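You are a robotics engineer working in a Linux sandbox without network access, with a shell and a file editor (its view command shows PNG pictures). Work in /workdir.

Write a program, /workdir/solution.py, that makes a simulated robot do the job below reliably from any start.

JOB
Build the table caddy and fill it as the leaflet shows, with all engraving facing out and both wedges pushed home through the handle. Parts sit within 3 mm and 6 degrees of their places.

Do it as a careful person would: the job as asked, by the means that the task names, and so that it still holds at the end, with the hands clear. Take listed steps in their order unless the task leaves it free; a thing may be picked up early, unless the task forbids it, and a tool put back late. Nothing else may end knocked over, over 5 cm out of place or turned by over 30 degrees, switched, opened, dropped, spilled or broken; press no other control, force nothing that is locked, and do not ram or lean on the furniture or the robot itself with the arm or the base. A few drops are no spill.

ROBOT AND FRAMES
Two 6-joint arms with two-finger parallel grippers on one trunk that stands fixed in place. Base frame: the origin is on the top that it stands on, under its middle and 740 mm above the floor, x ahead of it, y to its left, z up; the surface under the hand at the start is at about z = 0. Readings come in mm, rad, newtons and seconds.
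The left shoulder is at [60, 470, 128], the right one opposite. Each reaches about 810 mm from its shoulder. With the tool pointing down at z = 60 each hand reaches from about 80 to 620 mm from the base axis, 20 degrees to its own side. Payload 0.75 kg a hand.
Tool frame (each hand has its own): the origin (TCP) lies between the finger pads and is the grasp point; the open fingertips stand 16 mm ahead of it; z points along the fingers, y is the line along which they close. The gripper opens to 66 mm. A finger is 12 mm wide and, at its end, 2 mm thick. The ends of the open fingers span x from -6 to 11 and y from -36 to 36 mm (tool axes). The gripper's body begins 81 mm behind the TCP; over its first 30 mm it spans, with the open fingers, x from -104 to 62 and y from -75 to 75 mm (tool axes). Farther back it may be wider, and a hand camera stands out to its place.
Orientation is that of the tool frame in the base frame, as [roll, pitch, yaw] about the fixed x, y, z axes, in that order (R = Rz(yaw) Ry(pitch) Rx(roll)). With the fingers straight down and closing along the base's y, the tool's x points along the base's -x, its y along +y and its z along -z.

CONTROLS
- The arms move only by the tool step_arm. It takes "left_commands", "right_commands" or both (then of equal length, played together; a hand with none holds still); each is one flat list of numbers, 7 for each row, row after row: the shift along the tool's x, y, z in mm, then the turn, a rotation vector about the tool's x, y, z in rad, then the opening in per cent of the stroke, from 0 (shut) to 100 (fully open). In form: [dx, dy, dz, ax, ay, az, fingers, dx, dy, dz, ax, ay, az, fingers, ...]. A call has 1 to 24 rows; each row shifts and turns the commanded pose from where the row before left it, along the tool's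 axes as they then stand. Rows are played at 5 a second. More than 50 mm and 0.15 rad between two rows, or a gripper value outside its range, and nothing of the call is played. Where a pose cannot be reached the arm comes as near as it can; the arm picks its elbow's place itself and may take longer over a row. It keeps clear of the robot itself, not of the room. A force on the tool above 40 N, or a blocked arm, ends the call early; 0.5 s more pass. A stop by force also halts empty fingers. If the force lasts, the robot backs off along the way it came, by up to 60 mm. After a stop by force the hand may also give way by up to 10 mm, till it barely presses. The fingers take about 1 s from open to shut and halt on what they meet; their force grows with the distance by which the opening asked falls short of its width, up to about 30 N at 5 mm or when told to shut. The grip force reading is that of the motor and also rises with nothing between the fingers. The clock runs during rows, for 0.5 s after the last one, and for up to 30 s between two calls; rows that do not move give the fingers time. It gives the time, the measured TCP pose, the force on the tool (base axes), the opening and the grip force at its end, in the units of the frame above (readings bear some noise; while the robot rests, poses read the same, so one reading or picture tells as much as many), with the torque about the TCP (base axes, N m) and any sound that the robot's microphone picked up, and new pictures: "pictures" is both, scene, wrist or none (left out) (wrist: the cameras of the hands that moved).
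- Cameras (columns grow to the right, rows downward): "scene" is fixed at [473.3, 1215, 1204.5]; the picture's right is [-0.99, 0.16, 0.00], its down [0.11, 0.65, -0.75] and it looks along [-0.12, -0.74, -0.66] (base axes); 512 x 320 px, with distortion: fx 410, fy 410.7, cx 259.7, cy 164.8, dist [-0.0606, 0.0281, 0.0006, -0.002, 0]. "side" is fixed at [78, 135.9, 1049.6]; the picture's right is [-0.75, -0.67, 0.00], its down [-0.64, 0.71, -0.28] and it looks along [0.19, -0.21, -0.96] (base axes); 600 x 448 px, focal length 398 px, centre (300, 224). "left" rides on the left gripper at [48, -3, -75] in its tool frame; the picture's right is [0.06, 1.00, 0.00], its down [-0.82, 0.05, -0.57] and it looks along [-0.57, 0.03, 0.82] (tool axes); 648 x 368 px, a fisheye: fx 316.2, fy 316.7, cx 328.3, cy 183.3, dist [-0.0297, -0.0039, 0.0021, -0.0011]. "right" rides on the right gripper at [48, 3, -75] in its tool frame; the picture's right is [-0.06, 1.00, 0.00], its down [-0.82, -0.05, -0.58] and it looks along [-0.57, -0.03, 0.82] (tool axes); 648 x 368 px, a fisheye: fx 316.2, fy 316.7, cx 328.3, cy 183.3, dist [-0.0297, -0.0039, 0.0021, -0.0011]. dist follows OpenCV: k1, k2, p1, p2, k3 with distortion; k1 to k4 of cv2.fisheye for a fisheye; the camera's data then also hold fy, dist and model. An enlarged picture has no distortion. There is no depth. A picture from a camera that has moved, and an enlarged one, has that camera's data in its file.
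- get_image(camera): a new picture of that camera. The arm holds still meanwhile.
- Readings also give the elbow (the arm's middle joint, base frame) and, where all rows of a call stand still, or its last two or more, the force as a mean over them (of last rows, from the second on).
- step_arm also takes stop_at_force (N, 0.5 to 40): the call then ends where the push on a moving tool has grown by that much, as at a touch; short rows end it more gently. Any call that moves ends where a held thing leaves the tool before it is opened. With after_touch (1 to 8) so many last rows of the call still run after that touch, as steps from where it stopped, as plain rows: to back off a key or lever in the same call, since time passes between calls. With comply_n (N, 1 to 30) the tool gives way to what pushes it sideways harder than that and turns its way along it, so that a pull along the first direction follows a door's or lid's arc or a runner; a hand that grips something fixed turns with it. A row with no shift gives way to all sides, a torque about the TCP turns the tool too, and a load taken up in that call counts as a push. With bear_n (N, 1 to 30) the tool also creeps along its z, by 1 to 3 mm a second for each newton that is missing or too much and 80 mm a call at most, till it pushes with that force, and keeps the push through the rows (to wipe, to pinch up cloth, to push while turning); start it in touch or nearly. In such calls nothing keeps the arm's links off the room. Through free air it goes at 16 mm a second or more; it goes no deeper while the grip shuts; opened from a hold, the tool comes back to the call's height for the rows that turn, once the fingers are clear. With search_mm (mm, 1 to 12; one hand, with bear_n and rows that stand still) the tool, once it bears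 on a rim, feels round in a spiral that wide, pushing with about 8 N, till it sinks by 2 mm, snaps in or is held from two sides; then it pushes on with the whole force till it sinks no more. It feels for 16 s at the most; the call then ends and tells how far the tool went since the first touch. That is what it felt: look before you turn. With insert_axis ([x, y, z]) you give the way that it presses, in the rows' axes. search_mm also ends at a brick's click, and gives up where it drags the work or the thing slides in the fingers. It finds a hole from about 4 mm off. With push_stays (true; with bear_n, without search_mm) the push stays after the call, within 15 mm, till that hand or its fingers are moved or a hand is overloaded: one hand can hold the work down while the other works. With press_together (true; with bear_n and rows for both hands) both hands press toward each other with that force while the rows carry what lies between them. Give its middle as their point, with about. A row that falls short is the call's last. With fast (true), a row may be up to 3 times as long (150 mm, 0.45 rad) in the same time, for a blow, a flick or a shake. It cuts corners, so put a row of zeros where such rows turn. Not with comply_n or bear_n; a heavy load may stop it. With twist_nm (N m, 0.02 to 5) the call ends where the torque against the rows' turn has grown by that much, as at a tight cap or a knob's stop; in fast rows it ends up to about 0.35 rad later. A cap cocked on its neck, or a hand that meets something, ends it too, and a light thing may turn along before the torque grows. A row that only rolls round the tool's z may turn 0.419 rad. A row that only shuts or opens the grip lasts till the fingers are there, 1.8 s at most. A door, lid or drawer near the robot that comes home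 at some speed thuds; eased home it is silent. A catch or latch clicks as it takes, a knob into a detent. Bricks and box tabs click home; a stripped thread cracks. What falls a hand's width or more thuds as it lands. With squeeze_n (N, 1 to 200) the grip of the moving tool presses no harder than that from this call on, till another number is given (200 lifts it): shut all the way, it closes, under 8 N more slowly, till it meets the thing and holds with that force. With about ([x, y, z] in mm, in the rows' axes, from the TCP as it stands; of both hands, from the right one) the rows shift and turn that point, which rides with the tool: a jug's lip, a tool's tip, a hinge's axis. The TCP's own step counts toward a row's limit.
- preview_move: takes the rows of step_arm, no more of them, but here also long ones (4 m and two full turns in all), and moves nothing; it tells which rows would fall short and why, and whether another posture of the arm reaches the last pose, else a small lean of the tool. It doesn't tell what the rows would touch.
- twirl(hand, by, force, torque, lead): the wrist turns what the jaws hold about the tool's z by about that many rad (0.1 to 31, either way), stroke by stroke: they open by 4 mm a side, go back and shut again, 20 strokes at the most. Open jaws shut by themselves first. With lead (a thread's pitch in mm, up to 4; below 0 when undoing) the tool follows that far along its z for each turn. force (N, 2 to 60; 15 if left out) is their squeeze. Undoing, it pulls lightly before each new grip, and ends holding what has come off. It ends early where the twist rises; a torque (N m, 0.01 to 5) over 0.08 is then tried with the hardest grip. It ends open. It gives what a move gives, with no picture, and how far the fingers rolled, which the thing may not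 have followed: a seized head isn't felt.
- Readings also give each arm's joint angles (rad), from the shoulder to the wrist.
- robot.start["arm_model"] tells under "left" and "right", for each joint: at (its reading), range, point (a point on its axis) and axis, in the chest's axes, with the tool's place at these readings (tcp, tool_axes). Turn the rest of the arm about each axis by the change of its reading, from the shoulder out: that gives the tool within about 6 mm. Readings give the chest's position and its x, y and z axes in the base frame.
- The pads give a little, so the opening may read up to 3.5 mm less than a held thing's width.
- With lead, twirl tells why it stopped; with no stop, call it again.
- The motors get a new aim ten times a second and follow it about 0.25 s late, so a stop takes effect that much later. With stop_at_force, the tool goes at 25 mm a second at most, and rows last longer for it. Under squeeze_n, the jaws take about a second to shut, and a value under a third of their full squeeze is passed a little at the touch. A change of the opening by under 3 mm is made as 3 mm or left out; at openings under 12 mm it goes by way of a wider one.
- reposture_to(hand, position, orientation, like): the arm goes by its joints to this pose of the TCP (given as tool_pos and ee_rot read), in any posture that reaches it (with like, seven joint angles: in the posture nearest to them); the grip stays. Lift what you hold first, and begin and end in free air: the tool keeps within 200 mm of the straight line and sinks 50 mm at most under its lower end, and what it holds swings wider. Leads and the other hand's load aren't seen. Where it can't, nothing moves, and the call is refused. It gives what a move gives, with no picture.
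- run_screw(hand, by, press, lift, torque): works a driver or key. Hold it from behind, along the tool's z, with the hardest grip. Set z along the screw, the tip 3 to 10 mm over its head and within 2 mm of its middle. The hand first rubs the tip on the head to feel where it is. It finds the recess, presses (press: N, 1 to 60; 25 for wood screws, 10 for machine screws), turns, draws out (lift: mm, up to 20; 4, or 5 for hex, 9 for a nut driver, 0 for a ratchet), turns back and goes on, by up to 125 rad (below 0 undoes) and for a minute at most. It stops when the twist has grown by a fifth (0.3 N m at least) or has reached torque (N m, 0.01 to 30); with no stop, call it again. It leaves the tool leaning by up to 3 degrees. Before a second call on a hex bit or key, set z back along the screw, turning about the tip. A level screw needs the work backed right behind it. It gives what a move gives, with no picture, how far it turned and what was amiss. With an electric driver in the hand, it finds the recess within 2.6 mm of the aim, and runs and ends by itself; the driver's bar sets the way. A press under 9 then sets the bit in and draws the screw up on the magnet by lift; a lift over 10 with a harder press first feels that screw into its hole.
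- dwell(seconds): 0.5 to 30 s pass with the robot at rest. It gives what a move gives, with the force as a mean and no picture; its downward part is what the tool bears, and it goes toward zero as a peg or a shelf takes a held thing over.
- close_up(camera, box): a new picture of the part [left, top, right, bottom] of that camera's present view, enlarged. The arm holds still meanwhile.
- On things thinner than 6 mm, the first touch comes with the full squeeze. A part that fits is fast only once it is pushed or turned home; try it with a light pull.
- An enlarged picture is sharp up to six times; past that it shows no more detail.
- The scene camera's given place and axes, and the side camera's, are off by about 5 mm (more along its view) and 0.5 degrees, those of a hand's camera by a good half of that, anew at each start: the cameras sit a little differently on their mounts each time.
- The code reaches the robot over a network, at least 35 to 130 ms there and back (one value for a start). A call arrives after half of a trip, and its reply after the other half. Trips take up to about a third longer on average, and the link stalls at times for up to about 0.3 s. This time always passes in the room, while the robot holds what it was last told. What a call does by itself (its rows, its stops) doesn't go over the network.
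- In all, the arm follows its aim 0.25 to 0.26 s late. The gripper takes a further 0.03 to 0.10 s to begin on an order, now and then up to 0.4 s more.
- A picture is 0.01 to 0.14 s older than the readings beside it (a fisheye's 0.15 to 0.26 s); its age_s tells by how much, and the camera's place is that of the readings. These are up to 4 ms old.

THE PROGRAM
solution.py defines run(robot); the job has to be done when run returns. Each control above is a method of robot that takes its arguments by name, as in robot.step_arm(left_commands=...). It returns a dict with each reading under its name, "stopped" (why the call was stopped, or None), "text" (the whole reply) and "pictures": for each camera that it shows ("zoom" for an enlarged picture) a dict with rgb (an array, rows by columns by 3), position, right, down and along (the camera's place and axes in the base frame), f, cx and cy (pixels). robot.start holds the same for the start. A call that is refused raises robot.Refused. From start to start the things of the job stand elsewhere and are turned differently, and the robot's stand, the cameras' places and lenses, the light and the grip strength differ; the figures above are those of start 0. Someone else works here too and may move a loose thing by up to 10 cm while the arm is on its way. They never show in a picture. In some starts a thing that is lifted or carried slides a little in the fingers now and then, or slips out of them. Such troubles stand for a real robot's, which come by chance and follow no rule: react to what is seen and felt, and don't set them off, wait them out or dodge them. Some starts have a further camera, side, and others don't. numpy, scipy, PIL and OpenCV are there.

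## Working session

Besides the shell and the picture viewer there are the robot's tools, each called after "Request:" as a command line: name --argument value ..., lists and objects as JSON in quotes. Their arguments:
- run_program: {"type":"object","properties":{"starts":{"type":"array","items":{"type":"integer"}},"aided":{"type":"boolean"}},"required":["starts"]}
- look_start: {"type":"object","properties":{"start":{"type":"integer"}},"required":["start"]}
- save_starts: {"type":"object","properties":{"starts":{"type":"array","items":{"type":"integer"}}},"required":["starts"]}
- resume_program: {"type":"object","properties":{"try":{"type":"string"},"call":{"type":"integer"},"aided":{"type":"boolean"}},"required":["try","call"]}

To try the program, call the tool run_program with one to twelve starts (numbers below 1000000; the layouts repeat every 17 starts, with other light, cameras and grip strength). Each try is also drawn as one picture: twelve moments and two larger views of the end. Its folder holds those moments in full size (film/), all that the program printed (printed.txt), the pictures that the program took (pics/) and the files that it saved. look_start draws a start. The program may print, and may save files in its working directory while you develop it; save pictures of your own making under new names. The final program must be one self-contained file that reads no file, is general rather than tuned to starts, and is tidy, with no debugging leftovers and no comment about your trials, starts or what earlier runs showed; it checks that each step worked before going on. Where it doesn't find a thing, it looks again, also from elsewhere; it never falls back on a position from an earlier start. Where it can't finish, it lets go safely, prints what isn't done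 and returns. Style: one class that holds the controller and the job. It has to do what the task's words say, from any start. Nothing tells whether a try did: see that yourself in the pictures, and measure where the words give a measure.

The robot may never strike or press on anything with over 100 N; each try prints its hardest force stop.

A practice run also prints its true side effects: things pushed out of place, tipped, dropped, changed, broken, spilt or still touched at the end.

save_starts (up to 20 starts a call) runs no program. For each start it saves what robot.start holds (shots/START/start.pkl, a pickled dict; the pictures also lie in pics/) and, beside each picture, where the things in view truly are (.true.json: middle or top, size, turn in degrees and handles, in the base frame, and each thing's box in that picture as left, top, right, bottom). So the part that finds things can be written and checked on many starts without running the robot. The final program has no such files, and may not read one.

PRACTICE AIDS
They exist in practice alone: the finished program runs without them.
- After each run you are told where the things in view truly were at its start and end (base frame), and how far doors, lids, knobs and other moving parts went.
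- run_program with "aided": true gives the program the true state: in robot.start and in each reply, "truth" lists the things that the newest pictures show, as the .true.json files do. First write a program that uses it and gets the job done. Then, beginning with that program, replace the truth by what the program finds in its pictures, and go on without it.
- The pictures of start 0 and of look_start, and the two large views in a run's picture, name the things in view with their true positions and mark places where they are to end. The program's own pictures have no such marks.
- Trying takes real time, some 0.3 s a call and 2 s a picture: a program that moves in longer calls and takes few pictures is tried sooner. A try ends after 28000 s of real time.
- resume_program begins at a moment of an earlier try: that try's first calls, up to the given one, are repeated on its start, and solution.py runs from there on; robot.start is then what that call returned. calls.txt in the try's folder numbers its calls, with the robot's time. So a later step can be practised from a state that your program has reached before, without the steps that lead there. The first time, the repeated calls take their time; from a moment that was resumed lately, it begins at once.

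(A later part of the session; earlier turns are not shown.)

```bash
cd /workdir; cat src/c_pictures.py src/d_estimate.py
```

```text
# ---------------------------------------------------------------- pictures

def camera_pose(picture):
    axes = np.array([picture["right"], picture["down"], picture["along"]], float).T
    return pose(Rotation.from_matrix(axes).as_matrix(), picture["position"])


def make_lens(picture):
    return Record(focal=np.array([picture["f"], picture.get("fy", picture["f"])]),
                  centre=np.array([picture["cx"], picture["cy"]]) - 0.5, size=np.array(picture["rgb"].shape[1::-1]),
                  fisheye=picture["dist"] if picture.get("model") == "fisheye" else None)


def make_view(picture, hand):
    rgb = picture["rgb"].astype(np.float32)
    rgb, linear = (cv2.GaussianBlur(image, (0, 0), 0.7) for image in (rgb, (rgb / 255) ** 2.2))
    return Record(hand=hand, rgb=rgb, linear=linear, edges={}, **vars(make_lens(picture)))


def project(view, points):
    """Pixels of points given in the camera's frame."""
    x, y, z = points[..., 0], points[..., 1], points[..., 2]
    if view.fisheye is None:
        scale = 1 / np.maximum(z, 1e-3)
    else:
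        radius = np.hypot(x, y) + 1e-9
        angle, k = np.arctan2(radius, z), view.fisheye
        square = np.minimum(angle * angle, 2.0)
        scale = angle * (1 + square * (k[0] + square * (k[1] + square * (k[2] + square * k[3])))) / radius
    return np.stack([x * scale, y * scale], -1) * view.focal + view.centre


def in_frame(view, pixels, border=4):
    within = ((pixels > border) & (pixels < view.size - 1 - border)).all(-1)
    if view.fisheye is not None:
        within &= np.linalg.norm(pixels - view.centre, axis=-1) < 315
    return within


def sample(image, pixels):
    grid = pixels.astype(np.float32)
    return cv2.remap(image, grid[..., 0], grid[..., 1], cv2.INTER_LINEAR, borderMode=cv2.BORDER_REPLICATE)


def woodiness(rgb):
    return rgb @ np.float32([0.55, 0.5, -0.8])


def edge_lines(view, points, tangents, outward):
    """Edge points in the camera's frame: their pixels, outward normals, and shift along these per mm."""
    pixels = project(view, points)
    slope = np.stack([(project(view, points + step) - pixels) * 100 for step in np.eye(3) / 100], -1)
    along = np.einsum("nij,nj->ni", slope, tangents)
    normals = unit(np.c_[along[:, 1], -along[:, 0]])
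    gradients = np.einsum("ni,nij->nj", normals, slope)
    sign = np.where((gradients * outward).sum(1) < 0, -1, 1)[:, None]
    return pixels, normals * sign, gradients * sign


def seek_edges(view, pixels, normals, kinds, reach):
    """How far along its normal each edge lies in the picture, and how clear it is (0 to 1)."""
    steps = np.arange(-reach - 1.5, reach + 1.6, 0.5)
    rgb = sample(view.rgb, pixels[:, None] + steps[:, None] * normals[:, None])
    wood, light = woodiness(rgb), rgb.mean(2)
    kinds = kinds[:, None]
    change = np.where(kinds == RIM_ON_GROUND, light[:, 2:] - light[:, :-2], wood[:, :-2] - wood[:, 2:])
    if (kinds >= BODY).any():
        change = np.where(kinds >= BODY, np.linalg.norm(rgb[:, 2:] - rgb[:, :-2], axis=2) * 0.7, change)
    middle, steps = change[:, 1:-1], steps[2:-2]
    contrast = np.minimum(middle / (light[:, 2:-2] + 25), 0.2)
    peak = (middle >= change[:, :-2]) & (middle > change[:, 2:]) & (middle > 3)
    score = np.where(peak, contrast, 0) * np.exp(-(steps / reach) ** 2)
    rows, best = np.arange(len(pixels)), score.argmax(1)
    offsets, fine = steps[best], np.arange(-2.5, 2.6, 0.5)
    for _ in range(2):
        linear = sample(view.linear, pixels[:, None] + (offsets[:, None] + fine)[..., None] * normals[:, None])
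        rise = np.einsum("nkc,nc->nk", linear[:, 2:] - linear[:, :-2], linear[:, -2] - linear[:, 1])
        weights = np.maximum(rise, 0) ** 2 + 1e-20
        offsets = offsets + weights @ fine[1:-1] / weights.sum(1)
    return offsets, np.where(score[rows, best] > 0, np.clip(contrast[rows, best] / 0.08, 0, 1), 0)


def sight_noise(middle):
    """The covariance of the error that one picture makes in a thing's twist: most of it is in depth."""
    sight = unit(middle)
    frame = adjoint(pose(rot(np.cross((0, 0, 1), sight)), middle))
    return frame @ np.diag(SIGHT ** 2) @ frame.T


def edge_distances(view, tint):
    """For 16 directions, each pixel's distance to an edge where a tint, or else wood, ends in that direction."""
    if tint not in view.edges:
        level = np.log(view.rgb + 12) @ np.float32(tint) if tint else np.log(np.maximum(woodiness(view.rgb), 0) + 25)
        gx, gy = (cv2.Sobel(level, cv2.CV_32F, *d) for d in ((1, 0), (0, 1)))
        found = cv2.Canny((gx * 500).astype(np.int16), (gy * 500).astype(np.int16), 120, 240, L2gradient=True) > 0
        sector = np.arctan2(-gy[found], -gx[found]) * 8 / np.pi
        view.edges[tint] = np.empty((16, *found.shape), np.float32)
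        for k in range(16):
            free = np.ones(found.shape, np.uint8)
            free[found] = np.abs((sector - k + 8) % 16 - 8) > 0.9
            view.edges[tint][k] = cv2.distanceTransform(free, cv2.DIST_L2, 3)
    return view.edges[tint]


def lookup(image, view, pixels):
    """The image's value at each pixel, and nothing outside it."""
    index = np.clip(pixels + 0.5, 0, view.size - 1).astype(int)
    return image[index[..., 1], index[..., 0]] * ((pixels >= 0) & (pixels < view.size)).all(-1)


class CaddyJob:
    """The controller of both arms, and the job that it does."""

    def __init__(self, robot):
        self.robot = robot
        self.random = np.random.default_rng(0)
        self.things, self.slots = {}, {}
        self.state, self.cov = np.zeros(0), np.zeros((0, 0))
        self.read, self.anchor, self.joints, self.loads, self.mount, self.lens = {}, {}, {}, {}, {}, {}
        self.opening = {hand: STROKE for hand in HANDS}
        self.trim = {hand: np.zeros(6) for hand in HANDS}
        self.adrift, self.doubted = set(), set()
        for hand in HANDS:
            self.reserve(hand, [2.2 * DEG] * 6 + [0, 0.6 * DEG, 0.8 * DEG, 4 * DEG, 4 * DEG, 0])
            self.state[self.slots[hand]][6:] = np.array([0, 1, 0.6, 6, 6, 0]) * DEG
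            self.reserve(hand + " play", PLAY)
        self.take(robot.start)
        self.aim = dict(self.read)
        for hand in HANDS:
            self.mount[hand] = inv(self.read[hand]) @ camera_pose(robot.start["pictures"][hand])
            self.lens[hand] = make_lens(robot.start["pictures"][hand])
            self.put(hand + " camera", self.mount[hand], spread(3, 3, 3, 0.3, 0.3, 0.3), hand)

    # ------------------------------------------------------------ the estimate

    def reserve(self, name, doubt):
        """Gives a name its own part of the state, or starts that part afresh."""
        if name not in self.slots:
            self.slots[name] = slice(len(self.state), len(self.state) + len(doubt))
            self.state, self.cov = np.pad(self.state, (0, len(doubt))), np.pad(self.cov, (0, len(doubt)))
        part = self.slots[name]
        self.state[part] = self.cov[part] = self.cov[:, part] = 0
        self.cov[part, part] = np.diag(np.square(doubt))

    def put(self, name, T, doubt, parent=None):
        """Takes a thing to be at T in its parent's frame, give or take the doubt."""
        self.things[name] = Record(pose=T, parent=parent, shape=SHAPES.get(name))
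        self.reserve(name, doubt)

    def relative(self, name, frame):
        return inv(self.where(frame)) @ self.where(name)

    def loosen(self, name, doubt, frame=None):
        """Adds to the doubt about a thing. The doubt is given in some frame, or else in its own."""
        root = np.diag(doubt) if frame is None else adjoint(inv(self.where(name)) @ frame) * doubt
        self.cov[self.slots[name], self.slots[name]] += root @ root.T

    def unsettle(self, name, share=1.0):
        """Allows for a thing having slid without notice: in the fingers, in its slot, or on the table."""
        parent = self.things[name].parent
        if parent in HANDS:
            self.loosen(name, share * spread(4, 0.2, 5, 1.5, 4, 0.6), self.where(parent) @ shift(z=TIP - 8))
        elif parent and SHAPES[name].flat and name != "deck":
            self.loosen(name, share * spread(1, 2, 0.5, 2, 0.3, 1))
        else:
            doubt = spread(0.7, 0.7, 2, 1, 1, 0.3) if parent else spread(5, 5, 0, 0, 0, 2)
            self.loosen(name, share * doubt, shift(*self.where(name)[:3, 3]))

    def take(self, reply):
        """Notes a reply's readings."""
        self.reply = reply
        for hand in HANDS:
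            R = Rotation.from_euler("xyz", reply[hand + "_ee_rot"]).as_matrix()
            self.note(hand, pose(R, reply[hand + "_tool_pos"]))

    def note(self, hand, T, least=40.0):
        """Notes a tool's reading. What the calibration leaves unexplained fades as the arm moves."""
        moved = span(self.anchor.setdefault(hand, T), T)
        if moved > least:
            keep, part, self.anchor[hand] = min(np.exp(-moved / 200), 0.97), self.slots[hand + " play"], T
            self.state[part] *= keep
            self.cov[part] *= keep
            self.cov[:, part] *= keep
            self.loosen(hand + " play", PLAY * np.sqrt(1 - keep ** 2))
        self.read[hand], self.joints[hand] = T, arm_joints(hand, T)
        frames = arm_frames(hand, self.joints[hand])
        self.loads[hand] = joint_loads(frames, joint_twists(frames))

    def true_joints(self, hand, state=None):
        errors = (self.state if state is None else state)[self.slots[hand]]
        return self.joints[hand] + errors[:6] + errors[6:] * self.loads[hand]

    def where(self, name, state=None):
        """The pose of a thing, or of a hand's tool."""
        state = self.state if state is None else state
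        if name in HANDS:
            return arm_frames(name, self.true_joints(name, state))[-1] @ screw(state[self.slots[name + " play"]])
        thing = self.things[name]
        T = thing.pose @ screw(state[self.slots[name]])
        return self.where(thing.parent, state) @ T if thing.parent else T

    def sway(self, name, state):
        """How a thing's twist about the base's origin depends on the state."""
        if name in HANDS:
            slope, own = np.zeros((6, len(state))), name + " play"
            twists = joint_twists(arm_frames(name, self.true_joints(name, state)))
            slope[:, self.slots[name]] = np.hstack([twists, twists * self.loads[name]])
        else:
            parent, own = self.things[name].parent, name
            slope = self.sway(parent, state) if parent else np.zeros((6, len(state)))
        slope[:, self.slots[own]] = adjoint(self.where(name, state))
        return slope

    def arm(self, hand, state=None):
        """The (pose, solids) pairs of an arm, the fingers first."""
        frames = arm_frames(hand, self.true_joints(hand, state))
        return (gripper(self.where(hand, state), self.reply[hand + "_opening"])
                + [(frames[1], UPPER_ARM), (frames[2], LOWER_ARM)])

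    def visible_edges(self, view, names, state):
        """For each thing, the edges that nothing hides, in the thing's own frame."""
        camera = self.where(view.hand + " camera", state)
        eye, shown = camera[:3, 3], {}
        poses = {name: self.where(name, state) for name, thing in self.things.items() if thing.shape}
        shapes = {name: self.things[name].shape for name in poses}
        arms = [placed(*part) for part in self.arm(view.hand, state)[:2] + self.arm(OTHER[view.hand], state)]
        for name in names:
            shape, T = shapes[name], poses[name]
            edges = (plate_edges if shape.flat else round_edges)(shape, apply(inv(T), eye))
            points = apply(T, edges[0])
            local = apply(inv(camera), points)
            keep = np.flatnonzero((local[:, 2] > 20) & in_frame(view, project(view, local)))
            solids = arms + [placed(poses[n], s.solids) for n, s in shapes.items() if n != name and not s.flat]
            if len(keep):
                keep = keep[~blocked(np.vstack(solids), eye, points[keep], 1.0)]
            if len(keep) and "racks" in poses:
                beyond = points[keep] + 3 * (points[keep] - eye)
                backed = blocked(placed(poses["racks"], shapes["racks"].solids), eye, beyond, 1.0)
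                keep = keep[~backed | (edges[3][keep] != FACE_ON_GROUND)]
            for other, plate_shape in shapes.items():
                if other != name and plate_shape.flat and len(keep):
                    back = inv(poses[other])
                    before, behind = plate_cuts(plate_shape, apply(back, eye), apply(back, points[keep]), 0.5)
                    keep = keep[~(before | behind & (edges[3][keep] == FACE_ON_GROUND))]
            if len(keep) >= 8:
                shown[name] = [column[keep] for column in edges]
        return shown

    def relate(self, view, shown, state):
        """The edges in the camera's frame, and how the things' twists there depend on the state."""
        camera = view.hand + " camera"
        back, own = inv(self.where(camera, state)), self.sway(camera, state)
        points, tangents, outward, slopes = [], [], [], []
        for name, (P, T, N, _) in shown.items():
            D = back @ self.where(name, state)
            points.append(apply(D, P))
            tangents.append(T @ D[:3, :3].T)
            outward.append(N @ D[:3, :3].T)
            slopes.append(adjoint(back) @ (self.sway(name, state) - own))
        owner = np.repeat(np.arange(len(shown)), [len(P) for P in points])
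        kinds = np.concatenate([edges[3] for edges in shown.values()])
        return np.vstack(points), np.vstack(tangents), np.vstack(outward), kinds, owner, np.vstack(slopes)

    def rough_fit(self, view, names):
        """The likely state whose outlines lie nearest to the picture's edges, found by sampling."""
        shown = self.visible_edges(view, names, self.state)
        if not shown:
            return self.state
        points, tangents, outward, kinds, owner, slopes = self.relate(view, shown, self.state)
        usable = [np.flatnonzero((owner == k) & np.isin(kinds, (FACE_ON_RIM, FACE_ON_GROUND, BODY)))
                  for k in range(len(shown))]
        total = sum(map(len, usable))
        if total < 8:
            return self.state
        pick = np.concatenate([index[::min(total // 120, len(index) // 25) + 1] for index in usable])
        tints = list(dict.fromkeys(TINTS.get(name) for name in shown))
        maps = np.vstack([edge_distances(view, tint) for tint in tints])
        points, owner = points[pick], owner[pick]
        normals = edge_lines(view, points, tangents[pick], outward[pick])[1]
        sectors = np.round(np.arctan2(normals[:, 1], normals[:, 0]) * 8 / np.pi).astype(int) % 16
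        sectors += 16 * np.array([tints.index(TINTS.get(name)) for name in shown])[owner]
        values, vectors = np.linalg.eigh(slopes @ self.cov @ slopes.T)
        basis = self.cov @ slopes.T @ vectors / np.sqrt(np.maximum(values, 1e-12))
        twists = (slopes @ basis).reshape(len(shown), 6, -1)[owner]
        moves = (twists[:, :3] + np.cross(twists[:, 3:], points[:, :, None], axis=1)).astype(np.float32)
        draws = self.random.normal(size=(3000, basis.shape[1])) * np.linspace(0, 1.4, 3000)[:, None] ** 0.5
        for limit in np.array([14, 10, 7, 5, 3]) * max(1, view.focal[0] / 450):
            moved = points.astype(np.float32) + np.moveaxis(moves @ draws.T.astype(np.float32), 2, 0)
            index = np.clip(project(view, moved) + 0.5, 0, view.size - 1).astype(int)
            cost = np.minimum(maps[sectors, index[..., 1], index[..., 0]], limit).mean(1) / limit
            elite = draws[np.argsort(cost + 0.002 * np.square(draws).sum(1))[:20]]
            parents = elite[self.random.integers(0, [[6], [20], [20]], (3, 800))]
            draws = np.vstack([elite, parents[0] + 0.6 * (parents[1] - parents[2])
                               + 0.01 * limit * self.random.normal(size=parents[0].shape)])
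        return self.state + basis @ elite[0]

    def fit(self, view, names, rough=False):
        """Fits outlines to a picture. Gives the new state and covariance, and the share of edges found."""
        state = self.rough_fit(view, names) if rough else self.state
        first, slack = 7 * max(1, view.focal[0] / 450), {}
        for step, reach in enumerate((first, first * 0.7, first * 0.5, 2.5, 2.5)):
            if step % 2 == 0:
                shown = self.visible_edges(view, names, state)
                if not shown:
                    return Record(state=self.state, cov=self.cov, found=0, share={}, count={})
            points, tangents, outward, kinds, owner, slopes = self.relate(view, shown, state)
            extra = np.array([slack.get(name, np.zeros(6)) for name in shown])
            points = points + extra[owner, :3] + np.cross(extra[owner, 3:], points)
            pixels, normals, gradients = edge_lines(view, points, tangents, outward)
            offsets, clarity = seek_edges(view, pixels, normals, kinds, reach)
            rows = np.zeros((len(points), len(slopes)))
            rows[np.arange(len(points))[:, None], 6 * owner[:, None] + np.arange(6)] = np.c_[
                gradients, np.cross(points, gradients)]
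            scale = np.linalg.norm(gradients, axis=1)
            trust = clarity * TRUST[kinds] / (0.3 + 0.08 * scale ** 2)
            noise = block_diag(*(sight_noise(points[owner == k].mean(0)) for k in range(len(shown))))
            link = self.cov @ slopes.T
            prior, done, misses = slopes @ link + noise, slopes @ (state - self.state) + extra.ravel(), offsets
            for _ in range(4):
                weights = trust / (1 + (misses / (0.3 * reach + 0.1 * scale)) ** 2) ** 2
                information = rows.T @ (rows * weights[:, None])
                gain = np.linalg.inv(np.eye(len(slopes)) + information @ prior)
                pull = gain @ (rows.T @ (weights * offsets) + information @ done)
                misses = offsets - rows @ (prior @ pull - done)
            state, slack = self.state + link @ pull, dict(zip(shown, (noise @ pull).reshape(-1, 6)))
        cov = self.cov - link @ gain @ information @ link.T
        found = (clarity > 0.3) & (np.abs(misses) < 0.8 + 0.25 * scale)
        return Record(state=state, cov=(cov + cov.T) / 2, found=found.sum(),
                      share={n: np.average(found[owner == k], weights=TRUST[kinds][owner == k])
                             for k, n in enumerate(shown)},
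                      count={n: len(edges[0]) for n, edges in shown.items()})

    def snap(self, hand, points=None):
        """A picture from a hand's camera: the whole of it, or enlarged around some points."""
        if points is None:
            picture = self.robot.get_image(camera=hand)["pictures"][hand]
        else:
            whole = self.lens[hand]
            pixels = np.clip(project(whole, apply(inv(self.where(hand + " camera")), points)), 0, whole.size)
            low, high = pixels.min(0), pixels.max(0)
            half = np.clip((high - low).max() / 2 + 10, 60, whole.size[1] / 2)
            middle = np.clip((low + high) / 2, half, whole.size - half)
            box = np.r_[middle - half, middle + half].tolist()
            picture = self.robot.close_up(camera=hand, box=box)["pictures"]["zoom"]
        self.note(hand, camera_pose(picture) @ inv(self.mount[hand]), 0.4)
        self.note(OTHER[hand], self.read[OTHER[hand]], 0.4)
        return make_view(picture, hand)

    def match(self, view, names, rough=False):
        """Takes in what a picture shows of some things. Gives those that it truly shows."""
        names = [name for name in dict.fromkeys(names) if name in self.things]
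        fit = self.fit(view, names, rough)
        for name in sorted(fit.share, key=lambda name: (self.things[name].parent not in (None, *HANDS), -fit.count[name])):
            if fit.share.get(name, 1) < 0.78 and fit.count[name] > 25:
                before = self.cov.copy()
                self.unsettle(name)
                again = self.fit(view, names, True)
                if again.share.get(name, 0) > max(fit.share[name] + 0.12, 0.6) and again.found > fit.found:
                    fit, rough = again, True
                else:
                    self.cov = before
        while min(fit.share.values(), default=1) < 0.55:
            names.remove(min(fit.share, key=fit.share.get))
            fit = self.fit(view, names, rough)
        self.state, self.cov = fit.state, fit.cov
        return set(fit.share)

    def outline(self, *names):
        """Points all round some things."""
        return np.vstack([apply(self.where(name), s.points) for name in names for s in SHAPES[name].solids])
```

```bash
cd /workdir; cat src/e_motion.py
```

```text
    # ------------------------------------------------------------ planning

    def motor_joints(self, hand, q):
        """The readings at which the joints truly stand at q."""
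        frames, errors = arm_frames(hand, q), self.state[self.slots[hand]]
        return q - errors[:6] - errors[6:] * joint_loads(frames, joint_twists(frames))

    def reach(self, hand, T):
        """The joint angles for a tool pose, or None where it is out of reach."""
        q = arm_joints(hand, T)
        motor = q - self.state[self.slots[hand]][:6]
        return q if q[2] > JOINT_LOW[2] and (motor > JOINT_LOW).all() and (motor < JOINT_HIGH).all() else None

    def carried(self, hand):
        def root(name):
            parent = self.things[name].parent if name in self.things else None
            return root(parent) if parent else name
        return [name for name, thing in self.things.items() if thing.shape and root(name) == hand]

    def obstacles(self, hand, ignore=(), arm_margin=ARM_MARGIN):
        """Everything that this arm must keep off. With no margin for the other arm, that is left out."""
        skip = [*ignore, *self.carried(hand)]
        scene = gather(ROOM + [(self.where(name), thing.shape.solids)
                               for name, thing in self.things.items() if thing.shape and name not in skip])
        if arm_margin is not None:
            scene.planes = np.vstack([scene.planes, gather(self.arm(OTHER[hand])).planes - [0, 0, 0, arm_margin]])
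        return scene

    def body(self, hand, opening=None):
        """The gripper in the tool's frame: with what it holds, or else empty at some opening."""
        if opening is not None:
            return gather(gripper(np.eye(4), opening))
        return gather(gripper(np.eye(4), self.reply[hand + "_opening"])
                      + [(self.relative(name, hand), SHAPES[name].solids) for name in self.carried(hand)])

    def clearance(self, hand, q, body, scene):
        frames = arm_frames(hand, q)
        cloud = np.vstack([apply(frames[6], body.points), apply(frames[1], UPPER_ARM[0].points),
                           apply(frames[2], LOWER_ARM[0].points)])
        around = apply(inv(frames[6]), scene.points)
        around = around[((around > body.points.min(0) - 30) & (around < body.points.max(0) + 30)).all(1)]
        return min(distances(scene.planes, cloud).min(), distances(body.planes, around).min(initial=np.inf))

    def room_at(self, hand, T, body, scene):
        q = self.reach(hand, T)
        return -np.inf if q is None else self.clearance(hand, q, body, scene)

    def raised(self, hand, T, rise):
        """Joint angles for a pose higher up, drawn in towards the shoulder as far as that takes."""
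        inward = unit((SHOULDER[hand] - T[:3, 3]) * [1, 1, 0])
        for draw in (0, 25, 50, 90, 140):
            q = self.reach(hand, shift(*(inward * draw + [0, 0, rise])) @ T)
            if q is not None:
                return q
        return None

    def route(self, hand, goal, margin=MARGIN):
        """Joint angles along a free way to a tool pose, or None."""
        here, start, end = self.where(hand), self.true_joints(hand), self.reach(hand, goal)
        body, scene = self.body(hand), self.obstacles(hand)
        if end is None or self.clearance(hand, end, body, scene) < 0:
            return None
        ends = [(q, self.clearance(hand, q, body, scene) - 2) for q in (start, end)]

        def free(q):
            need = min(margin, *(room + 0.15 * np.abs((q - other) * LEVERS).max() for other, room in ends))
            return self.clearance(hand, q, body, scene) >= need

        def between(a, b):
            return np.linspace(a, b, int(np.abs((b - a) * LEVERS).max() / 12) + 2)[1:]

        def passable(a, b):
            steps = between(a, b)
            return all(free(q) for k in (3, 1, 4, 2, 0) for q in steps[k::5])

        if passable(start, end):
            return [start, *between(start, end)]
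        nodes = [self.raised(hand, T, rise) for T in (here, goal) for rise in (30, 60, 110, 180)]
        nodes += [self.reach(hand, T @ shift(z=-back)) for T in (here, goal) for back in (30, 70, 130)]
        nodes = [q for q in nodes + [self.reach(hand, PARKED[hand]), (start + end) / 2] if q is not None]
        for a, b in self.random.integers(len(nodes), size=(70, 2)):
            q = (nodes[a] + nodes[b]) / 2 + self.random.normal(size=6) * [0.25, 0.2, 0.2, 0.2, 0.2, 0.4]
            nodes.append(np.clip(q, JOINT_LOW + 0.1, JOINT_HIGH - 0.1))
        nodes = np.array([start, end] + list(filter(free, nodes)))
        lengths, sound = np.linalg.norm((nodes[:, None] - nodes) * LEVERS, axis=2) + 30, set()
        for _ in range(400):
            before, chain = dijkstra(lengths, indices=1, return_predecessors=True)[1], [0]
            if before[0] < 0:
                return None
            while chain[-1] != 1:
                chain.append(before[chain[-1]])
            for a, b in zip(chain, chain[1:]):
                if (a, b) not in sound and not passable(nodes[a], nodes[b]):
                    lengths[a, b] = lengths[b, a] = np.inf
                    break
                sound.add((a, b))
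            else:
                return [start] + [q for a, b in zip(chain, chain[1:]) for q in between(nodes[a], nodes[b])]
        return None

    # ------------------------------------------------------------ moving

    def command(self, hand, T):
        """The pose to command for the tool to be truly at T."""
        q = arm_joints(hand, T @ inv(screw(self.state[self.slots[hand + " play"]])))
        return arm_frames(hand, self.motor_joints(hand, q))[-1]

    def play(self, hand, aims, rest=0, **options):
        """Commands poses one after the other, then rests for some rows."""
        rows, last = [], self.aim[hand]
        for aim in aims:
            step = gap(last, aim)
            count = int(max(np.linalg.norm(step[:3]) / 48, np.linalg.norm(step[3:]) / 0.145)) + 1
            rows += [blend(last, aim, (k + 1) / count) for k in range(count)]
            last = aim
        rows += [last] * rest
        for k in range(0, len(rows), 24):
            numbers = []
            for aim in rows[k:k + 24]:
                step = gap(self.aim[hand], aim)
                step = np.r_[step[:3].round(1), step[3:].round(4)]
                numbers += [*step.tolist(), float(100 * self.opening[hand] / STROKE)]
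                self.aim[hand] = self.aim[hand] @ pose(rot(step[3:]), step[:3])
            self.take(self.robot.step_arm(**{hand + "_commands": numbers}, **options))
            if "short" in self.reply["text"]:
                self.adrift.add(hand)
            if self.reply["stopped"] or span(self.aim[hand], self.read[hand]) > 60:
                self.aim[hand] = self.read[hand]
                self.adrift.add(hand)
                raise RuntimeError(f"the {hand} arm was stopped: {self.reply['stopped']}")

    def realign(self, hand):
        """Rows go on from the robot's own aim, which a stop or a release may shift. This sets it anew."""
        T = self.aim[hand]
        try:
            self.take(self.robot.reposture_to(
                hand=hand, position=T[:3, 3].tolist(), like=list(self.reply[hand + "_joint angles"]),
                orientation=Rotation.from_matrix(T[:3, :3]).as_euler("xyz").tolist()))
            self.adrift.discard(hand)
        except self.robot.Refused:
            self.adrift.add(hand)

    def travel(self, hand, goal, rest=2, path=None):
        """Moves the tool to a pose through free air."""
        path = path or self.route(hand, goal) or self.route(hand, goal, MARGIN / 2)
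        if path is None:
            raise RuntimeError(f"no free way for the {hand} arm")
        if hand in self.adrift:
            self.realign(hand)
        self.trim[hand] = np.zeros(6)
        poses = [arm_frames(hand, q)[-1] for q in path]
        steps = [gap(A, B) for A, B in zip(poses, poses[1:])]
        times = np.cumsum([0] + [max(np.linalg.norm(s[:3]) / 40, np.linalg.norm(s[3:]) / 0.13) for s in steps])
        count = int(times[-1] * 1.15) + 2
        phase = np.arange(1, count + 1) / count
        moments = (phase - 0.1 * np.sin(2 * np.pi * phase)) * times[-1]
        joints = np.array([np.interp(moments, times, column) for column in np.transpose(path)]).T
        self.play(hand, [self.command(hand, arm_frames(hand, q)[-1]) for q in joints], rest)
        if hand in self.adrift or span(self.aim[hand], self.read[hand]) > 25:
            self.realign(hand)
        self.open_wide(hand)

    def open_wide(self, hand):
        """Takes empty fingers out of the camera's view, if they have the room."""
        if self.opening[hand] < STROKE and not self.carried(hand) and self.clearance(
                hand, self.true_joints(hand), self.body(hand, STROKE), self.obstacles(hand)) > 8:
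            self.grip(hand, STROKE, 3, squeeze_n=200)

    def park(self, hand):
        if span(self.where(hand), PARKED[hand]) > 60:
            self.travel(hand, PARKED[hand], 0)

    def trimmed(self, hand, T):
        """The joint angles to command so that the tool, held back by friction, comes to rest at T."""
        return arm_joints(hand, self.command(hand, T)) + self.trim[hand]

    def slide(self, hand, goal, pace=10.0, rest=0, **options):
        """Moves the tool straight to a pose."""
        start, end = self.aim[hand], arm_frames(hand, self.trimmed(hand, goal))[-1]
        count = int(span(start, end) / pace) + 1
        self.play(hand, [blend(start, end, (k + 1) / count) for k in range(count)], rest, **options)

    def ease(self, hand, goal, strain=7.0):
        """Moves the tool to a pose bit by bit, and gives up where it is held back by more than the strain."""
        start, end = self.aim[hand], arm_frames(hand, self.trimmed(hand, goal))[-1]
        way, count = unit((end - start)[:3, 3]), int(span(start, end) / 7) + 1
        strain += (end - self.command(hand, goal))[:3, 3] @ way
        for k in range(count):
            self.play(hand, [blend(start, end, (k + share) / count) for share in (0.5, 1)], k == count - 1)
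            if (self.aim[hand] - self.read[hand])[:3, 3] @ way > strain:
                return False
        return True

    def run_in(self, hand, goal, back):
        """Backs off and comes in again. Every joint comes from afar, so its friction acts the same each time."""
        start = arm_joints(hand, shift(*back) @ goal) - arm_joints(hand, goal)
        start = np.where(np.abs(start) > np.abs(RUN_UP) / 2, np.sign(start), np.sign(RUN_UP)) * np.maximum(
            np.abs(start), np.abs(RUN_UP))
        start[1] = min(start[1], RUN_UP[1])
        q = self.trimmed(hand, goal)
        self.play(hand, [arm_frames(hand, q + start * share)[-1]
                         for share in (0.35, 0.7, 1, 1, 0.8, 0.6, 0.4, 0.2, 0)], 2)

    def miss(self, hand, goal, back, points):
        """How far points of the tool's frame lie from where they should. Along the way back it counts less."""
        errors = apply(self.where(hand), points) - apply(goal, points)
        along = errors @ unit(back)
        return max(np.linalg.norm(errors - np.outer(along, unit(back)), axis=1).max(), np.abs(along).max() / 3)

    def settle(self, hand, goal, back, points, tolerance, runs=5):
        """Runs in to a pose again and again, each time aiming off by what the run before missed."""
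        for run in range(runs):
            tried = self.trim[hand].any()
            target = goal if tried else shift(*10 * unit(back)) @ goal
            self.run_in(hand, target, back)
            miss = self.miss(hand, target, back, points)
            if tried and miss < tolerance * (1 + 0.1 * run):
                break
            self.correct(hand, target, 0.4 if tried and miss < 3 else 1)

    def correct(self, hand, goal, share):
        """Aims off by a share of what the tool now misses."""
        error = arm_joints(hand, goal) - arm_joints(hand, self.where(hand))
        self.trim[hand] = np.clip(self.trim[hand] + share * error, -3 * DEG, 3 * DEG)

    def dipped(self, hand, T, point, depth):
        """A tool pose after the shoulder alone has lowered a point of the tool's frame."""
        q = arm_joints(hand, T)
        q[1] += depth / np.linalg.norm((apply(T, point) - SHOULDER[hand])[:2])
        return arm_frames(hand, q)[-1] @ inv(arm_frames(hand, arm_joints(hand, T))[-1]) @ T

    def grip(self, hand, opening, rows=3, **options):
        self.opening[hand] = opening
        self.play(hand, [], rows, **options)

    # ------------------------------------------------------------ looking

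    def viewpoint(self, hand, target, bearing, tilt, distance, roll):
        """The tool pose from which the hand's camera has a point ahead of the fingers."""
        sight = pose(None, target) @ turn("z", bearing) @ turn("y", -tilt) @ turn("z", roll) @ DOWN
        return sight @ shift(z=-distance) @ turn("y", 20) @ shift(*-self.mount[hand][:3, 3])

    def watch(self, hand, points, bearing, tilt, distance, roll=0.0, ignore=()):
        """Brings a hand's camera to where it has a clear view of some points, near the view asked for."""
        target, wish = (points.min(0) + points.max(0)) / 2, np.array([bearing, tilt, distance, roll])
        body, scene, screens = self.body(hand), self.obstacles(hand), self.obstacles(hand, ignore, 0).planes
        sparse, choices = points[::len(points) // 40 + 1], []
        for k in range(160):
            change = self.random.normal(size=4) * k / 80
            T = self.viewpoint(hand, target, *(wish + change * [25, 12, 40, 35]))
            if self.room_at(hand, T, body, scene) > MARGIN:
                hidden = blocked(screens, apply(T, self.mount[hand][:3, 3]), sparse, -1.0).mean()
                choices.append((np.linalg.norm(change) + 6 * hidden, k, T))
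            if choices and min(choices)[0] < k / 60:
                break
        for _, _, T in sorted(choices)[:3]:
            path = self.route(hand, T)
            if path:
                self.travel(hand, T, 3, path)
                return True
        return False

    def look(self, hand, names, points=None, rough=False):
        return self.match(self.snap(hand, points), names, rough)
```

```bash
cd /workdir; cat src/f_handling.py src/z_run.py; cat dev_all.py dev.py aid.py ed.py build.py
```

```text
    # ------------------------------------------------------------ handling

    def near(self, name):
        """A thing, and the flat parts around it whose edges help to place it."""
        middle = self.where(name)[:3, 3]
        return [name] + [other for other, thing in self.things.items() if thing.shape and thing.shape.flat
                         and np.linalg.norm(self.where(other)[:3, 3] - middle) < 200]

    def choose_grasp(self, hand, name, goal, ignore=()):
        """The grasp, and the twin turn of the thing at its goal, that leave the most room at both ends."""
        how, here = HANDLING[name], self.where(name)
        scene, known = self.obstacles(hand, [name, *ignore], None), {}
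        wide, *bodies = [self.body(hand, opening) for opening in (STROKE, how.opening, how.width + 10)]

        def room(T, end):
            key = (end, *T.round(1).ravel())
            if key not in known:
                rise = 25 + how.gates[0].level if end and how.gates else 38
                known[key] = 12
                for body, way in [(bodies[end], shift(z=rise * share) @ T) for share in (0, 1, 0.5)] + [
                        (bodies[end] if end else wide, T @ shift(z=-how.clear - 25))]:
                    if known[key] > 2:
                        known[key] = min(known[key], self.room_at(hand, way, body, scene))
                known[key] -= 0.1 * arm_joints(hand, T)[5] ** 2
            return known[key]

        best = (-np.inf, None, None)
        for cost, grasp in sorted(how.grasps, key=lambda pair: pair[0]):
            first = room(here @ grasp, 0) if 12 - cost > best[0] else -np.inf
            for twin in how.twins if first > 2 else ():
                last = room(goal @ inv(twin) @ grasp, 1)
                score = 0.9 * min(first, last) + 0.1 * max(first, last) - cost if last > 2 else -np.inf
                if score > best[0]:
                    best = (score, grasp, twin)
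        return best

    def close_on(self, hand, name, grasp):
        """Comes to a thing along the fingers, looking on the way, and shuts them on it."""
        how = HANDLING[name]
        self.travel(hand, self.where(name) @ grasp @ shift(z=-how.clear - 25), 3)
        if name not in self.look(hand, self.near(name), self.outline(name), True):
            self.doubted.add(name)
        self.grip(hand, how.opening)
        goal = self.where(name) @ grasp
        tolerance = min(0.15 * (how.opening - how.width), 1.5)
        self.settle(hand, goal @ shift(z=-how.clear), -16 * goal[:3, 2], [(0, 0, TIP)], tolerance)
        self.slide(hand, goal, 8, 1)
        self.grip(hand, 0, squeeze_n=how.squeeze)
        if not self.holds(hand, name):
            self.let_go(hand, name)
            raise RuntimeError(f"the fingers missed the {name}")

    def holds(self, hand, name):
        return -4 < self.reply[hand + "_opening"] - HANDLING[name].width < 2.5

    def let_go(self, hand, name):
        """Opens the fingers and draws them back."""
        how = HANDLING[name]
        self.grip(hand, min(how.opening, how.width + 10))
        self.adrift.add(hand)
        self.play(hand, [self.aim[hand] @ shift(z=-share * (how.clear + 25)) for share in np.arange(1, 7) / 6])
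        self.open_wide(hand)

    def pick(self, hand, name, goal):
        """Lifts a thing in a grasp that also suits its goal."""
        self.park(OTHER[hand])
        _, grasp, twin = self.choose_grasp(hand, name, goal)
        if grasp is None:
            raise RuntimeError(f"no room to handle the {name}")
        self.close_on(hand, name, grasp)
        off = gap(self.where(name) @ grasp, self.where(hand)) * [1, 0, 1, 0, 1, 0]
        self.put(name, inv(grasp @ screw(off)) @ twin, np.zeros(6), hand)
        self.loosen(name, spread(0.3, 0.4, 0.3, 0.7, 0.3, 0.7), self.where(hand) @ shift(z=TIP - 5))
        self.unsettle(name, 0.5)
        self.slide(hand, shift(z=38) @ self.where(hand), 8)

    def tool_for(self, name, T):
        """The tool pose that puts a held thing at T."""
        return T @ inv(self.relative(name, self.things[name].parent))

    def seat(self, name):
        """Where a part belongs, going by the part that guides it in."""
        host = HANDLING[name].host
        return self.where(host) @ inv(ON_BASE[host]) @ ON_BASE[name]

    def offset(self, name, T):
        """How far a thing's feet lie from where they would with the thing at T."""
        return apply(self.where(name), HANDLING[name].feet) - apply(T, HANDLING[name].feet)

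    def focus(self, name):
        return np.vstack([apply(self.where("base"), corners(-106, 106, -66, 66, 0, WALL)), self.outline(name)])

    def observe(self, hand, name, rough=False):
        """Looks at a part and the caddy together. Tells whether the picture shows both."""
        for loose in (name, "base"):
            self.unsettle(loose, 0.05)
        if self.things[name].parent == OTHER[hand]:
            self.look(OTHER[hand], self.near("base") + [name], self.focus(name), rough)
        seen = self.look(hand, self.near("base") + [name], self.focus(name), rough)
        return name in seen and len(seen) > 1

    def inspect(self, hand, name):
        """Looks at a part and the caddy from the views that suit it."""
        seen = False
        for bearing, tilt in HANDLING[name].views:
            points = np.vstack([apply(T, HANDLING[name].feet) for T in (self.where(name), self.seat(name))])
            points = np.vstack([points + step for step in corners(-15, 15, -15, 15, 10, 25)])
            if self.watch(hand, points, bearing, tilt, 320, ignore=[name, "base"]):
                seen |= self.observe(hand, name, not seen)
        return seen

    def enter(self, name, seat, gate, side, aside, look):
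        """Gets a held thing into an opening, with the corner on one side leading.

        A tab has next to no play along its slot. So the plate is tilted till one corner leads, that corner is
        dipped in, and the plate is slid to the slot's end, where it drops.
        """
        hand, how = self.things[name].parent, HANDLING[name]
        low = gate.corner * [side, 1, 1]
        lean = shift(-side * gate.inset) @ shift(*low) @ turn("z", -side * gate.tilt) @ shift(*-low)
        onward, up = (seat(0)[:3, :3] @ axis for axis in (side * X, how.back))

        def advanced(T, depth):
            if up[2] < 0.9:
                return shift(*-depth * up) @ T
            return self.dipped(hand, T, apply(self.relative(name, hand), low), depth)

        def hover():
            entry = self.tool_for(name, shift(*0.3 * aside) @ seat(gate.level - 1) @ lean)
            above = advanced(entry, -4)
            foot, points = (apply(self.relative(name, hand), p) for p in (low, how.feet))
            return above, 18 * unit(apply(above, foot) - apply(entry, foot)) + 7 * aside, points

        def lead(axis):
            return (apply(self.where(name), low) - apply(seat(gate.level), low)) @ axis

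        def dip(depth):
            self.play(hand, [advanced(self.aim[hand], depth * share) for share in (0.4, 0.7, 1)], 1)

        for _ in range(3):
            self.settle(hand, *hover(), 0.65, 6)
            look()
            if self.miss(hand, *hover()) < 0.85:
                break
        for _ in range(3):
            if lead(up) + gate.depth > 0.6:
                dip(lead(up) + gate.depth)
        for _ in range(6):
            if gate.tilt and lead(up) > -gate.drop and lead(onward) < gate.play:
                self.play(hand, [shift(*step * onward) @ self.aim[hand] for step in (1.5, 3)])
        if lead(up) > -gate.drop:
            dip(5)
        look(True)
        return lead(up) < -np.clip(gate.depth + 0.4, 1.8, 3)

    def short_of(self, name, T):
        """How much further in a thing has to go to be at T."""
        return (self.offset(name, T) @ T[:3, :3] @ HANDLING[name].back).max()

    def sink(self, name, seat, level, look):
        """Moves on a thing that has entered its opening, and tells whether it got to a level."""
        for push in (1, 3):
            free = self.ease(self.things[name].parent, self.tool_for(name, seat(level - push)))
            look(True)
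            if not free or self.short_of(name, seat(level)) < (2.5 if level else 1.5):
                break
        return self.short_of(name, seat(level)) < (4 if level else 3)

    def lower(self, name, place, gates, aside, look):
        """Brings a held thing through its openings to its place. Each new attempt strays a little more."""
        hand, back = self.things[name].parent, HANDLING[name].back
        stray = np.zeros(3)

        def seat(level):
            return place() @ shift(*level * back + stray)

        side = 1 if place()[:3, 0] @ (SHOULDER[hand] - place()[:3, 3]) > 0 else -1
        for gate, end in zip(gates, [below.level + 8 for below in gates[1:]] + [0]):
            for attempt in range(12):
                stray = np.cross(back, self.random.normal(size=3)) * min(0.25 * max(attempt - 1, 0), 1.2)
                entered = self.enter(name, seat, gate, side * (-1) ** attempt, aside, look)
                stray = np.zeros(3)
                if entered and all(self.sink(name, seat, level, look)
                                   for level in [gate.level - 6] * (gate.level > end + 12) + [end]):
                    break
            else:
                raise RuntimeError(f"the {name} doesn't go in")

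    def set_in(self, name):
        """Puts a held part into the caddy."""
        hand, how = self.things[name].parent, HANDLING[name]

        def look(touched=False):
            for loose in (name, "base") if touched else ():
                self.unsettle(loose, 0.35)
            self.observe(OTHER[hand], name, touched)

        aside = Z if name in WEDGES else self.where("base")[:3, :3] @ unit(ON_BASE[name][:3, 3] * [1, 1, 0])
        start = shift(*15 * aside * (how.gates[0].level < WALL)) @ self.seat(name)
        self.travel(hand, self.tool_for(name, start @ shift(*(how.gates[0].level + 25) * how.back)))
        if not self.inspect(OTHER[hand], name):
            raise RuntimeError(f"the {name} isn't seen in the hand")
        self.lower(name, lambda: self.seat(name), how.gates, aside, look)
        self.let_go(hand, name)
        self.put(name, ON_BASE[name], np.zeros(6), "base")
        self.unsettle(name)
        look(True)

    def rack_plaque(self):
        """Stands the plaque in a slot that has come free, since it is in the way of the hand that takes the wedges."""
        hand = HANDLING["plaque"].hand
        self.pick(hand, "plaque", self.where("racks") @ SPARE_SLOT)
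        self.travel(hand, self.tool_for("plaque", shift(z=60) @ self.seat("plaque") @ shift(y=WALL)))
        self.inspect(OTHER[hand], "plaque")
        self.travel(hand, self.tool_for("plaque", shift(z=40) @ self.where("racks") @ SPARE_SLOT))
        self.lower("plaque", lambda: self.where("racks") @ SPARE_SLOT, [gate(16)], np.zeros(3), lambda *_: None)
        self.let_go(hand, "plaque")
        self.put("plaque", SPARE_SLOT, spread(3, 0.5, 0.6, 1.5, 0.3, 0.3), "racks")

    def set_base(self):
        """Slides the base to where both arms reach all of it."""
        hand = HANDLING["base"].hand
        self.park(OTHER[hand])
        if abs(gap(self.where("base"), SITE)[5]) > np.pi / 2:
            self.put("base", self.where("base") @ turn("z", 180), spread(0.5, 0.5, 0.3, 0.1, 0.1, 0.2))
        grasp = min((g for _, g in HANDLING["base"].grasps), key=lambda g: -min(
            self.room_at(hand, T @ g, self.body(hand, 14), self.obstacles(hand, ["base"], None))
            for T in (self.where("base"), SITE)))
        self.close_on(hand, "base", grasp)
        hold = self.relative(hand, "base")
        self.slide(hand, shift(z=4) @ self.where(hand), 4)
        self.slide(hand, shift(z=4) @ SITE @ hold, 12, 2)
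        self.aim_here(hand)
        T = self.where(hand) @ inv(hold)
        self.put("base", shift(*T[:2, 3], SITE[2, 3]) @ turn("z", heading(T[:3, 0])), spread(4, 4, 0.3, 0.1, 0.1, 3))
        self.let_go(hand, "base")
        points = self.outline("base")
        if self.watch(hand, points, -70, 20, 280, ignore=["base"]):
            self.look(hand, ["base"], points, True)

    def aim_here(self, hand):
        """Takes the strain off the arm."""
        self.play(hand, [blend(self.aim[hand], shift(z=3) @ self.read[hand], 0.7)], 1)



def run(robot):
    CaddyJob(robot).do_job()
import sys
sys.path.insert(0,'/workdir')
from aid import *
def run(robot):
    j=Aid(robot); j.aided_survey()
    try: body(j)
    except Exception: j.log(traceback.format_exc())
def calib(j):
    for h,sg in (('right',-1),('left',1)):
        j.park(OTHER[h])
        for a in ((-70,15,300,0),(-70,25,280,70),(-70,25,280,-70),(-90,48,300,0)):
            P=j.outline('base')
            if j.watch(h,P,a[0]*sg,*a[1:],ignore=['base']): j.look(h,['base'],P,True)
        if h=='right':
            P=j.outline('deck')
            if j.watch(h,P,35,25,280,ignore=['deck']): j.look(h,['deck'],P,True)
    names=list(IN_RACK)
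    P=j.outline(*names[:5])
    for a in ((-70,35,330),(-10,45,330)):
        if j.watch('left',P,*a,ignore=names+['racks']): j.look('left',names,P,True)
    j.calib()
def part(j,name):
    j.pick(HANDLING[name].hand,name,j.seat(name)); j.mark('held_'+name.replace(' ','_'))
    j.set_in(name); j.rel(name); j.mark(name.replace(' ','_'))
def body(j):
    calib(j); j.set_base(); j.log('base',xyz(j.where('base'))); j.truth('base'); j.mark('based')
    for name in ('handle','first end wall','second end wall','near long wall','far long wall','deck'): part(j,name)
    j.rack_plaque(); j.mark('racked'); j.truth('plaque')
    for name in WEDGES: part(j,name); j.truth('wedge','base')
    for name in (*CONDIMENTS,'plaque'): part(j,name)
import sys,os,pickle,time,traceback,copy
sys.path.insert(0,'/workdir')
from job import *
import job
np.set_printoptions(precision=2,suppress=True,linewidth=170)
def deg(g): return np.r_[g[:3],np.degrees(g[3:])]
def xyz(T): return np.r_[T[:3,3],Rotation.from_matrix(T[:3,:3]).as_euler('xyz',degrees=True)]
class Spy:
    def __init__(s,r): s.r=r; s.start=r.start; s.Refused=r.Refused; s.calls=0; s.last=None
    def __getattr__(s,n):
        def call(**k): s.calls+=1; s.last=getattr(s.r,n)(**k); return s.last
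        return call
class Dev(CaddyJob):
    def __init__(s,robot,resume=None):
        robot=Spy(robot); s.n=0; s.logf=open('log.txt','w'); os.makedirs('views',exist_ok=True)
        if resume:
            s.restore(resume); s.robot=robot; robot.calls=getattr(s,'calls',0); s.take(robot.start)
        else: super().__init__(robot)
    def accept(s,f): s.state,s.cov=f.state,f.cov
    def log(s,*a): print(f"[{s.reply['time']:.0f}]",*a,file=s.logf,flush=True)
    def memory(s):
        if s.robot is not None: s.calls=s.robot.calls
        d={k:v for k,v in s.__dict__.items() if k not in('robot','logf','views')}
        d['reply']={k:v for k,v in s.reply.items() if k!='pictures'}
        d['things']={n:Record(**{**t.__dict__,'shape':None if t.shape is SHAPES.get(n) else t.shape}) for n,t in s.things.items()}
        return d
    def restore(s,d):
        if isinstance(d,str): d=pickle.load(open(d,'rb'))
        if isinstance(d,tuple): d=d[0]
        s.anchor={}; s.__dict__.update(copy.deepcopy(d))
        for n,t in s.things.items(): t.shape=t.shape or SHAPES.get(n)
    def mark(s,tag):
        s.calls=s.robot.calls
        pickle.dump(s.memory(),open(f'mark_{tag}.pkl','wb')); s.log('MARK',tag,'call',s.calls)
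    def take(s,reply):
        super().take(reply)
        if reply.get('stopped') or 'short' in reply.get('text',''): s.log('STOP',reply['stopped'],[l for l in reply['text'].split('\n') if not l.startswith(('left_','right_','chest','time'))])
    def snap(s,hand,points=None):
        v=super().snap(hand,points); s.n+=1; v.n=s.n
        pic=list(s.robot.last['pictures'].values())[0]
        pickle.dump((s.memory(),pic,hand),open(f'views/{s.n:03d}.pkl','wb')); return v
    def fit(s,view,names,rough=False):
        t=time.process_time(); f=super().fit(view,names,rough)
        s.log('fit',view.n,view.hand,'rough' if rough else '',{n:(round(float(v),2),f.count[n]) for n,v in f.share.items()},f'{time.process_time()-t:.2f}s')
        if s.robot is not None: cv2.imwrite(f'views/{view.n:03d}.jpg',s.draw(view,names,f.state))
        return f
    def draw(s,view,names,state=None,scale=1):
        state=s.state if state is None else state
        im=np.ascontiguousarray(view.rgb[...,::-1].clip(0,255).astype(np.uint8))
        if scale!=1: im=cv2.resize(im,None,fx=scale,fy=scale,interpolation=cv2.INTER_CUBIC)
        cam=s.where(view.hand+' camera',state)
        for n,(P,T,N,K) in s.visible_edges(view,names,state).items():
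            p=(project(view,apply(inv(cam)@s.where(n,state),P))+0.5)*scale-0.5
            for q,k in zip(p,K): cv2.circle(im,tuple(np.round(q*16).astype(int).tolist()),12,[(0,0,255),(255,0,255),(0,255,0),(255,255,0),(255,128,0)][k],-1,cv2.LINE_AA,4)
        cv2.putText(im,f'{view.n} {view.hand} t{s.reply["time"]:.0f}',(3,14),0,0.5,(0,255,255),1)
        return im
    def calib(s):
        for h in HANDS:
            e=s.state[s.slots[h]]; s.log(h,'off',np.degrees(e[:6]),'flex',np.degrees(e[7:11]),'mount',deg(s.state[s.slots[h+' camera']]),'+-',np.sqrt(np.diag(s.cov)[s.slots[h+' camera']])[:3],'play',deg(s.state[s.slots[h+' play']]))
def load(run,n):
    """offline: the job's memory and the view as they were at picture n"""
    d,pic,hand=pickle.load(open(f'/workdir/runs/{run}/views/{n:03d}.pkl','rb'))
    j=Dev.__new__(Dev); j.restore(d); j.robot=None; j.logf=sys.stdout
    v=make_view(pic,hand); v.n=n; return j,v
from dev import *
class Aid(Dev):
    NAMES={'ketchup bottle':'ketchup','mustard bottle':'mustard','salt shaker':'salt','pepper shaker':'pepper','toothpick dispenser':'toothpicks'}
    def aided_survey(s):
        T={t['name']:t for t in s.robot.start['truth']}
        b=T['caddy base']; d=T['caddy deck']; h=T['caddy handle']['centre']
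        R=shift(h[0]-110,h[1],0)
        s.put('racks',R,spread(1,1,.2,.05,.05,.2)); s.put('walls',R,spread(0,0,0,0,0,0))
        for n,P in IN_RACK.items(): s.put(n,P,spread(1.5,.3,.6,1.5,.3,.2),'racks')
        s.put('base',shift(*b['centre'][:2],BASE_TOP-BASE_THICK/2)@turn('z',b['yaw']),spread(1,1,.3,.1,.1,.5))
        s.put('deck',shift(*d['centre'][:2],23)@turn('z',-90),spread(1,1,.5,.1,.1,.5))
        l=T.get('caddy leaflet',{'centre':[600,28],'yaw':-90}); s.put('leaflet',shift(*l['centre'][:2])@turn('z',l['yaw']+90),spread(0,0,0,0,0,0))
        for k,n in s.NAMES.items():
            if k in T: s.put(n,shift(*T[k]['centre'][:2]),spread(1.5,1.5,.2,.1,.1,0))
            else: s.log('not in truth',n)
    def truth(s,*names):
        for t in s.robot.last.get('truth',[]):
            if any(n in t['name'] for n in names): s.log('   truth',t['name'],t['centre'],t['yaw'],t['tilt'])
    def run_in(s,hand,goal,back):
        super().run_in(hand,goal,back)
        T=s.where(hand); s.log('   run',hand,'err',T[:3,3]-goal[:3,3],np.degrees(rotvec(T[:3,:3]@goal[:3,:3].T)),'q',np.degrees(arm_joints(hand,T)-arm_joints(hand,goal)),'F',s.reply[hand+'_wrist_force'])
    def miss(s,*a):
        m=super().miss(*a); s.log('      miss',round(m,2)); return m
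    def rel(s,name,place=None):
        s.log(name,'vs place',deg(gap(ON_BASE[name] if place is None else place,s.relative(name,'base'))).round(1))
    def enter(s,name,seat,gate,side,aside,look):
        ok=super().enter(name,seat,gate,side,aside,look); s.log('ENTER',name,gate.level,gate.tilt*side,ok,s.offset(name,seat(gate.level)).ravel().round(1),'F',s.reply[s.things[name].parent+'_wrist_force']); return ok
    def sink(s,name,seat,level,look):
        ok=super().sink(name,seat,level,look); s.log('SINK',name,level,ok,s.offset(name,seat(level)).ravel().round(1),'F',s.reply[s.things[name].parent+'_wrist_force'],'base',xyz(s.where('base'))[[0,1,5]].round()); return ok
    def choose_grasp(s,hand,name,goal,ignore=()):
        t=time.process_time(); r=super().choose_grasp(hand,name,goal,ignore)
        if r[1] is not None:
            A=s.where(name)@r[1]; B=goal@inv(r[2])@r[1]
            s.log('GRASP',name,round(r[0],1),'q',np.degrees(arm_joints(hand,A)).round(),np.degrees(arm_joints(hand,B)).round(),'z',A[:3,2],B[:3,2],f'{time.process_time()-t:.1f}s')
        return r
    def holds(s,hand,name):
        s.log('opening',s.reply[hand+'_opening'],s.reply[hand+'_gripper_force']); return super().holds(hand,name)
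    def watch(s,hand,points,*a,**k):
        ok=super().watch(hand,points,*a,**k); d=points.mean(0)-s.where(hand+' camera')[:3,3]
        s.log('watch',hand,a,ok,'got',round(heading(d)),round(np.degrees(np.arccos(-unit(d)[2]))),round(np.linalg.norm(d))); return ok
    def realign(s,hand):
        a=s.read[hand]; super().realign(hand); s.log('realign',hand,round(span(a,s.read[hand]),1),hand in s.adrift)
def sub(path, old, new, count=1):
    path='/workdir/'+path
    s=open(path).read(); assert old in s, (path, old); open(path,'w').write(s.replace(old,new) if count==0 else s.replace(old,new,count))
def between(path, first, after, new):
    """replace from the text `first` up to (not including) the text `after`"""
    path='/workdir/'+path
    s=open(path).read(); a=s.index(first); b=s.index(after,a) if after else len(s); open(path,'w').write(s[:a]+new+s[b:])
A,B,M,C,D,E,F='src/a_geometry.py src/b_shapes.py src/b2_models.py src/c_pictures.py src/d_estimate.py src/e_motion.py src/f_handling.py'.split()
import glob,sys
src=''.join(open(f).read() for f in sorted(glob.glob('/workdir/src/*.py'),key=lambda f:(f.split('/')[-1][0],f.split('/')[-1][1]!='_',f)))
open('/workdir/job.py','w').write(src)
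if len(sys.argv)>1: open('/workdir/solution.py','w').write(src)
```

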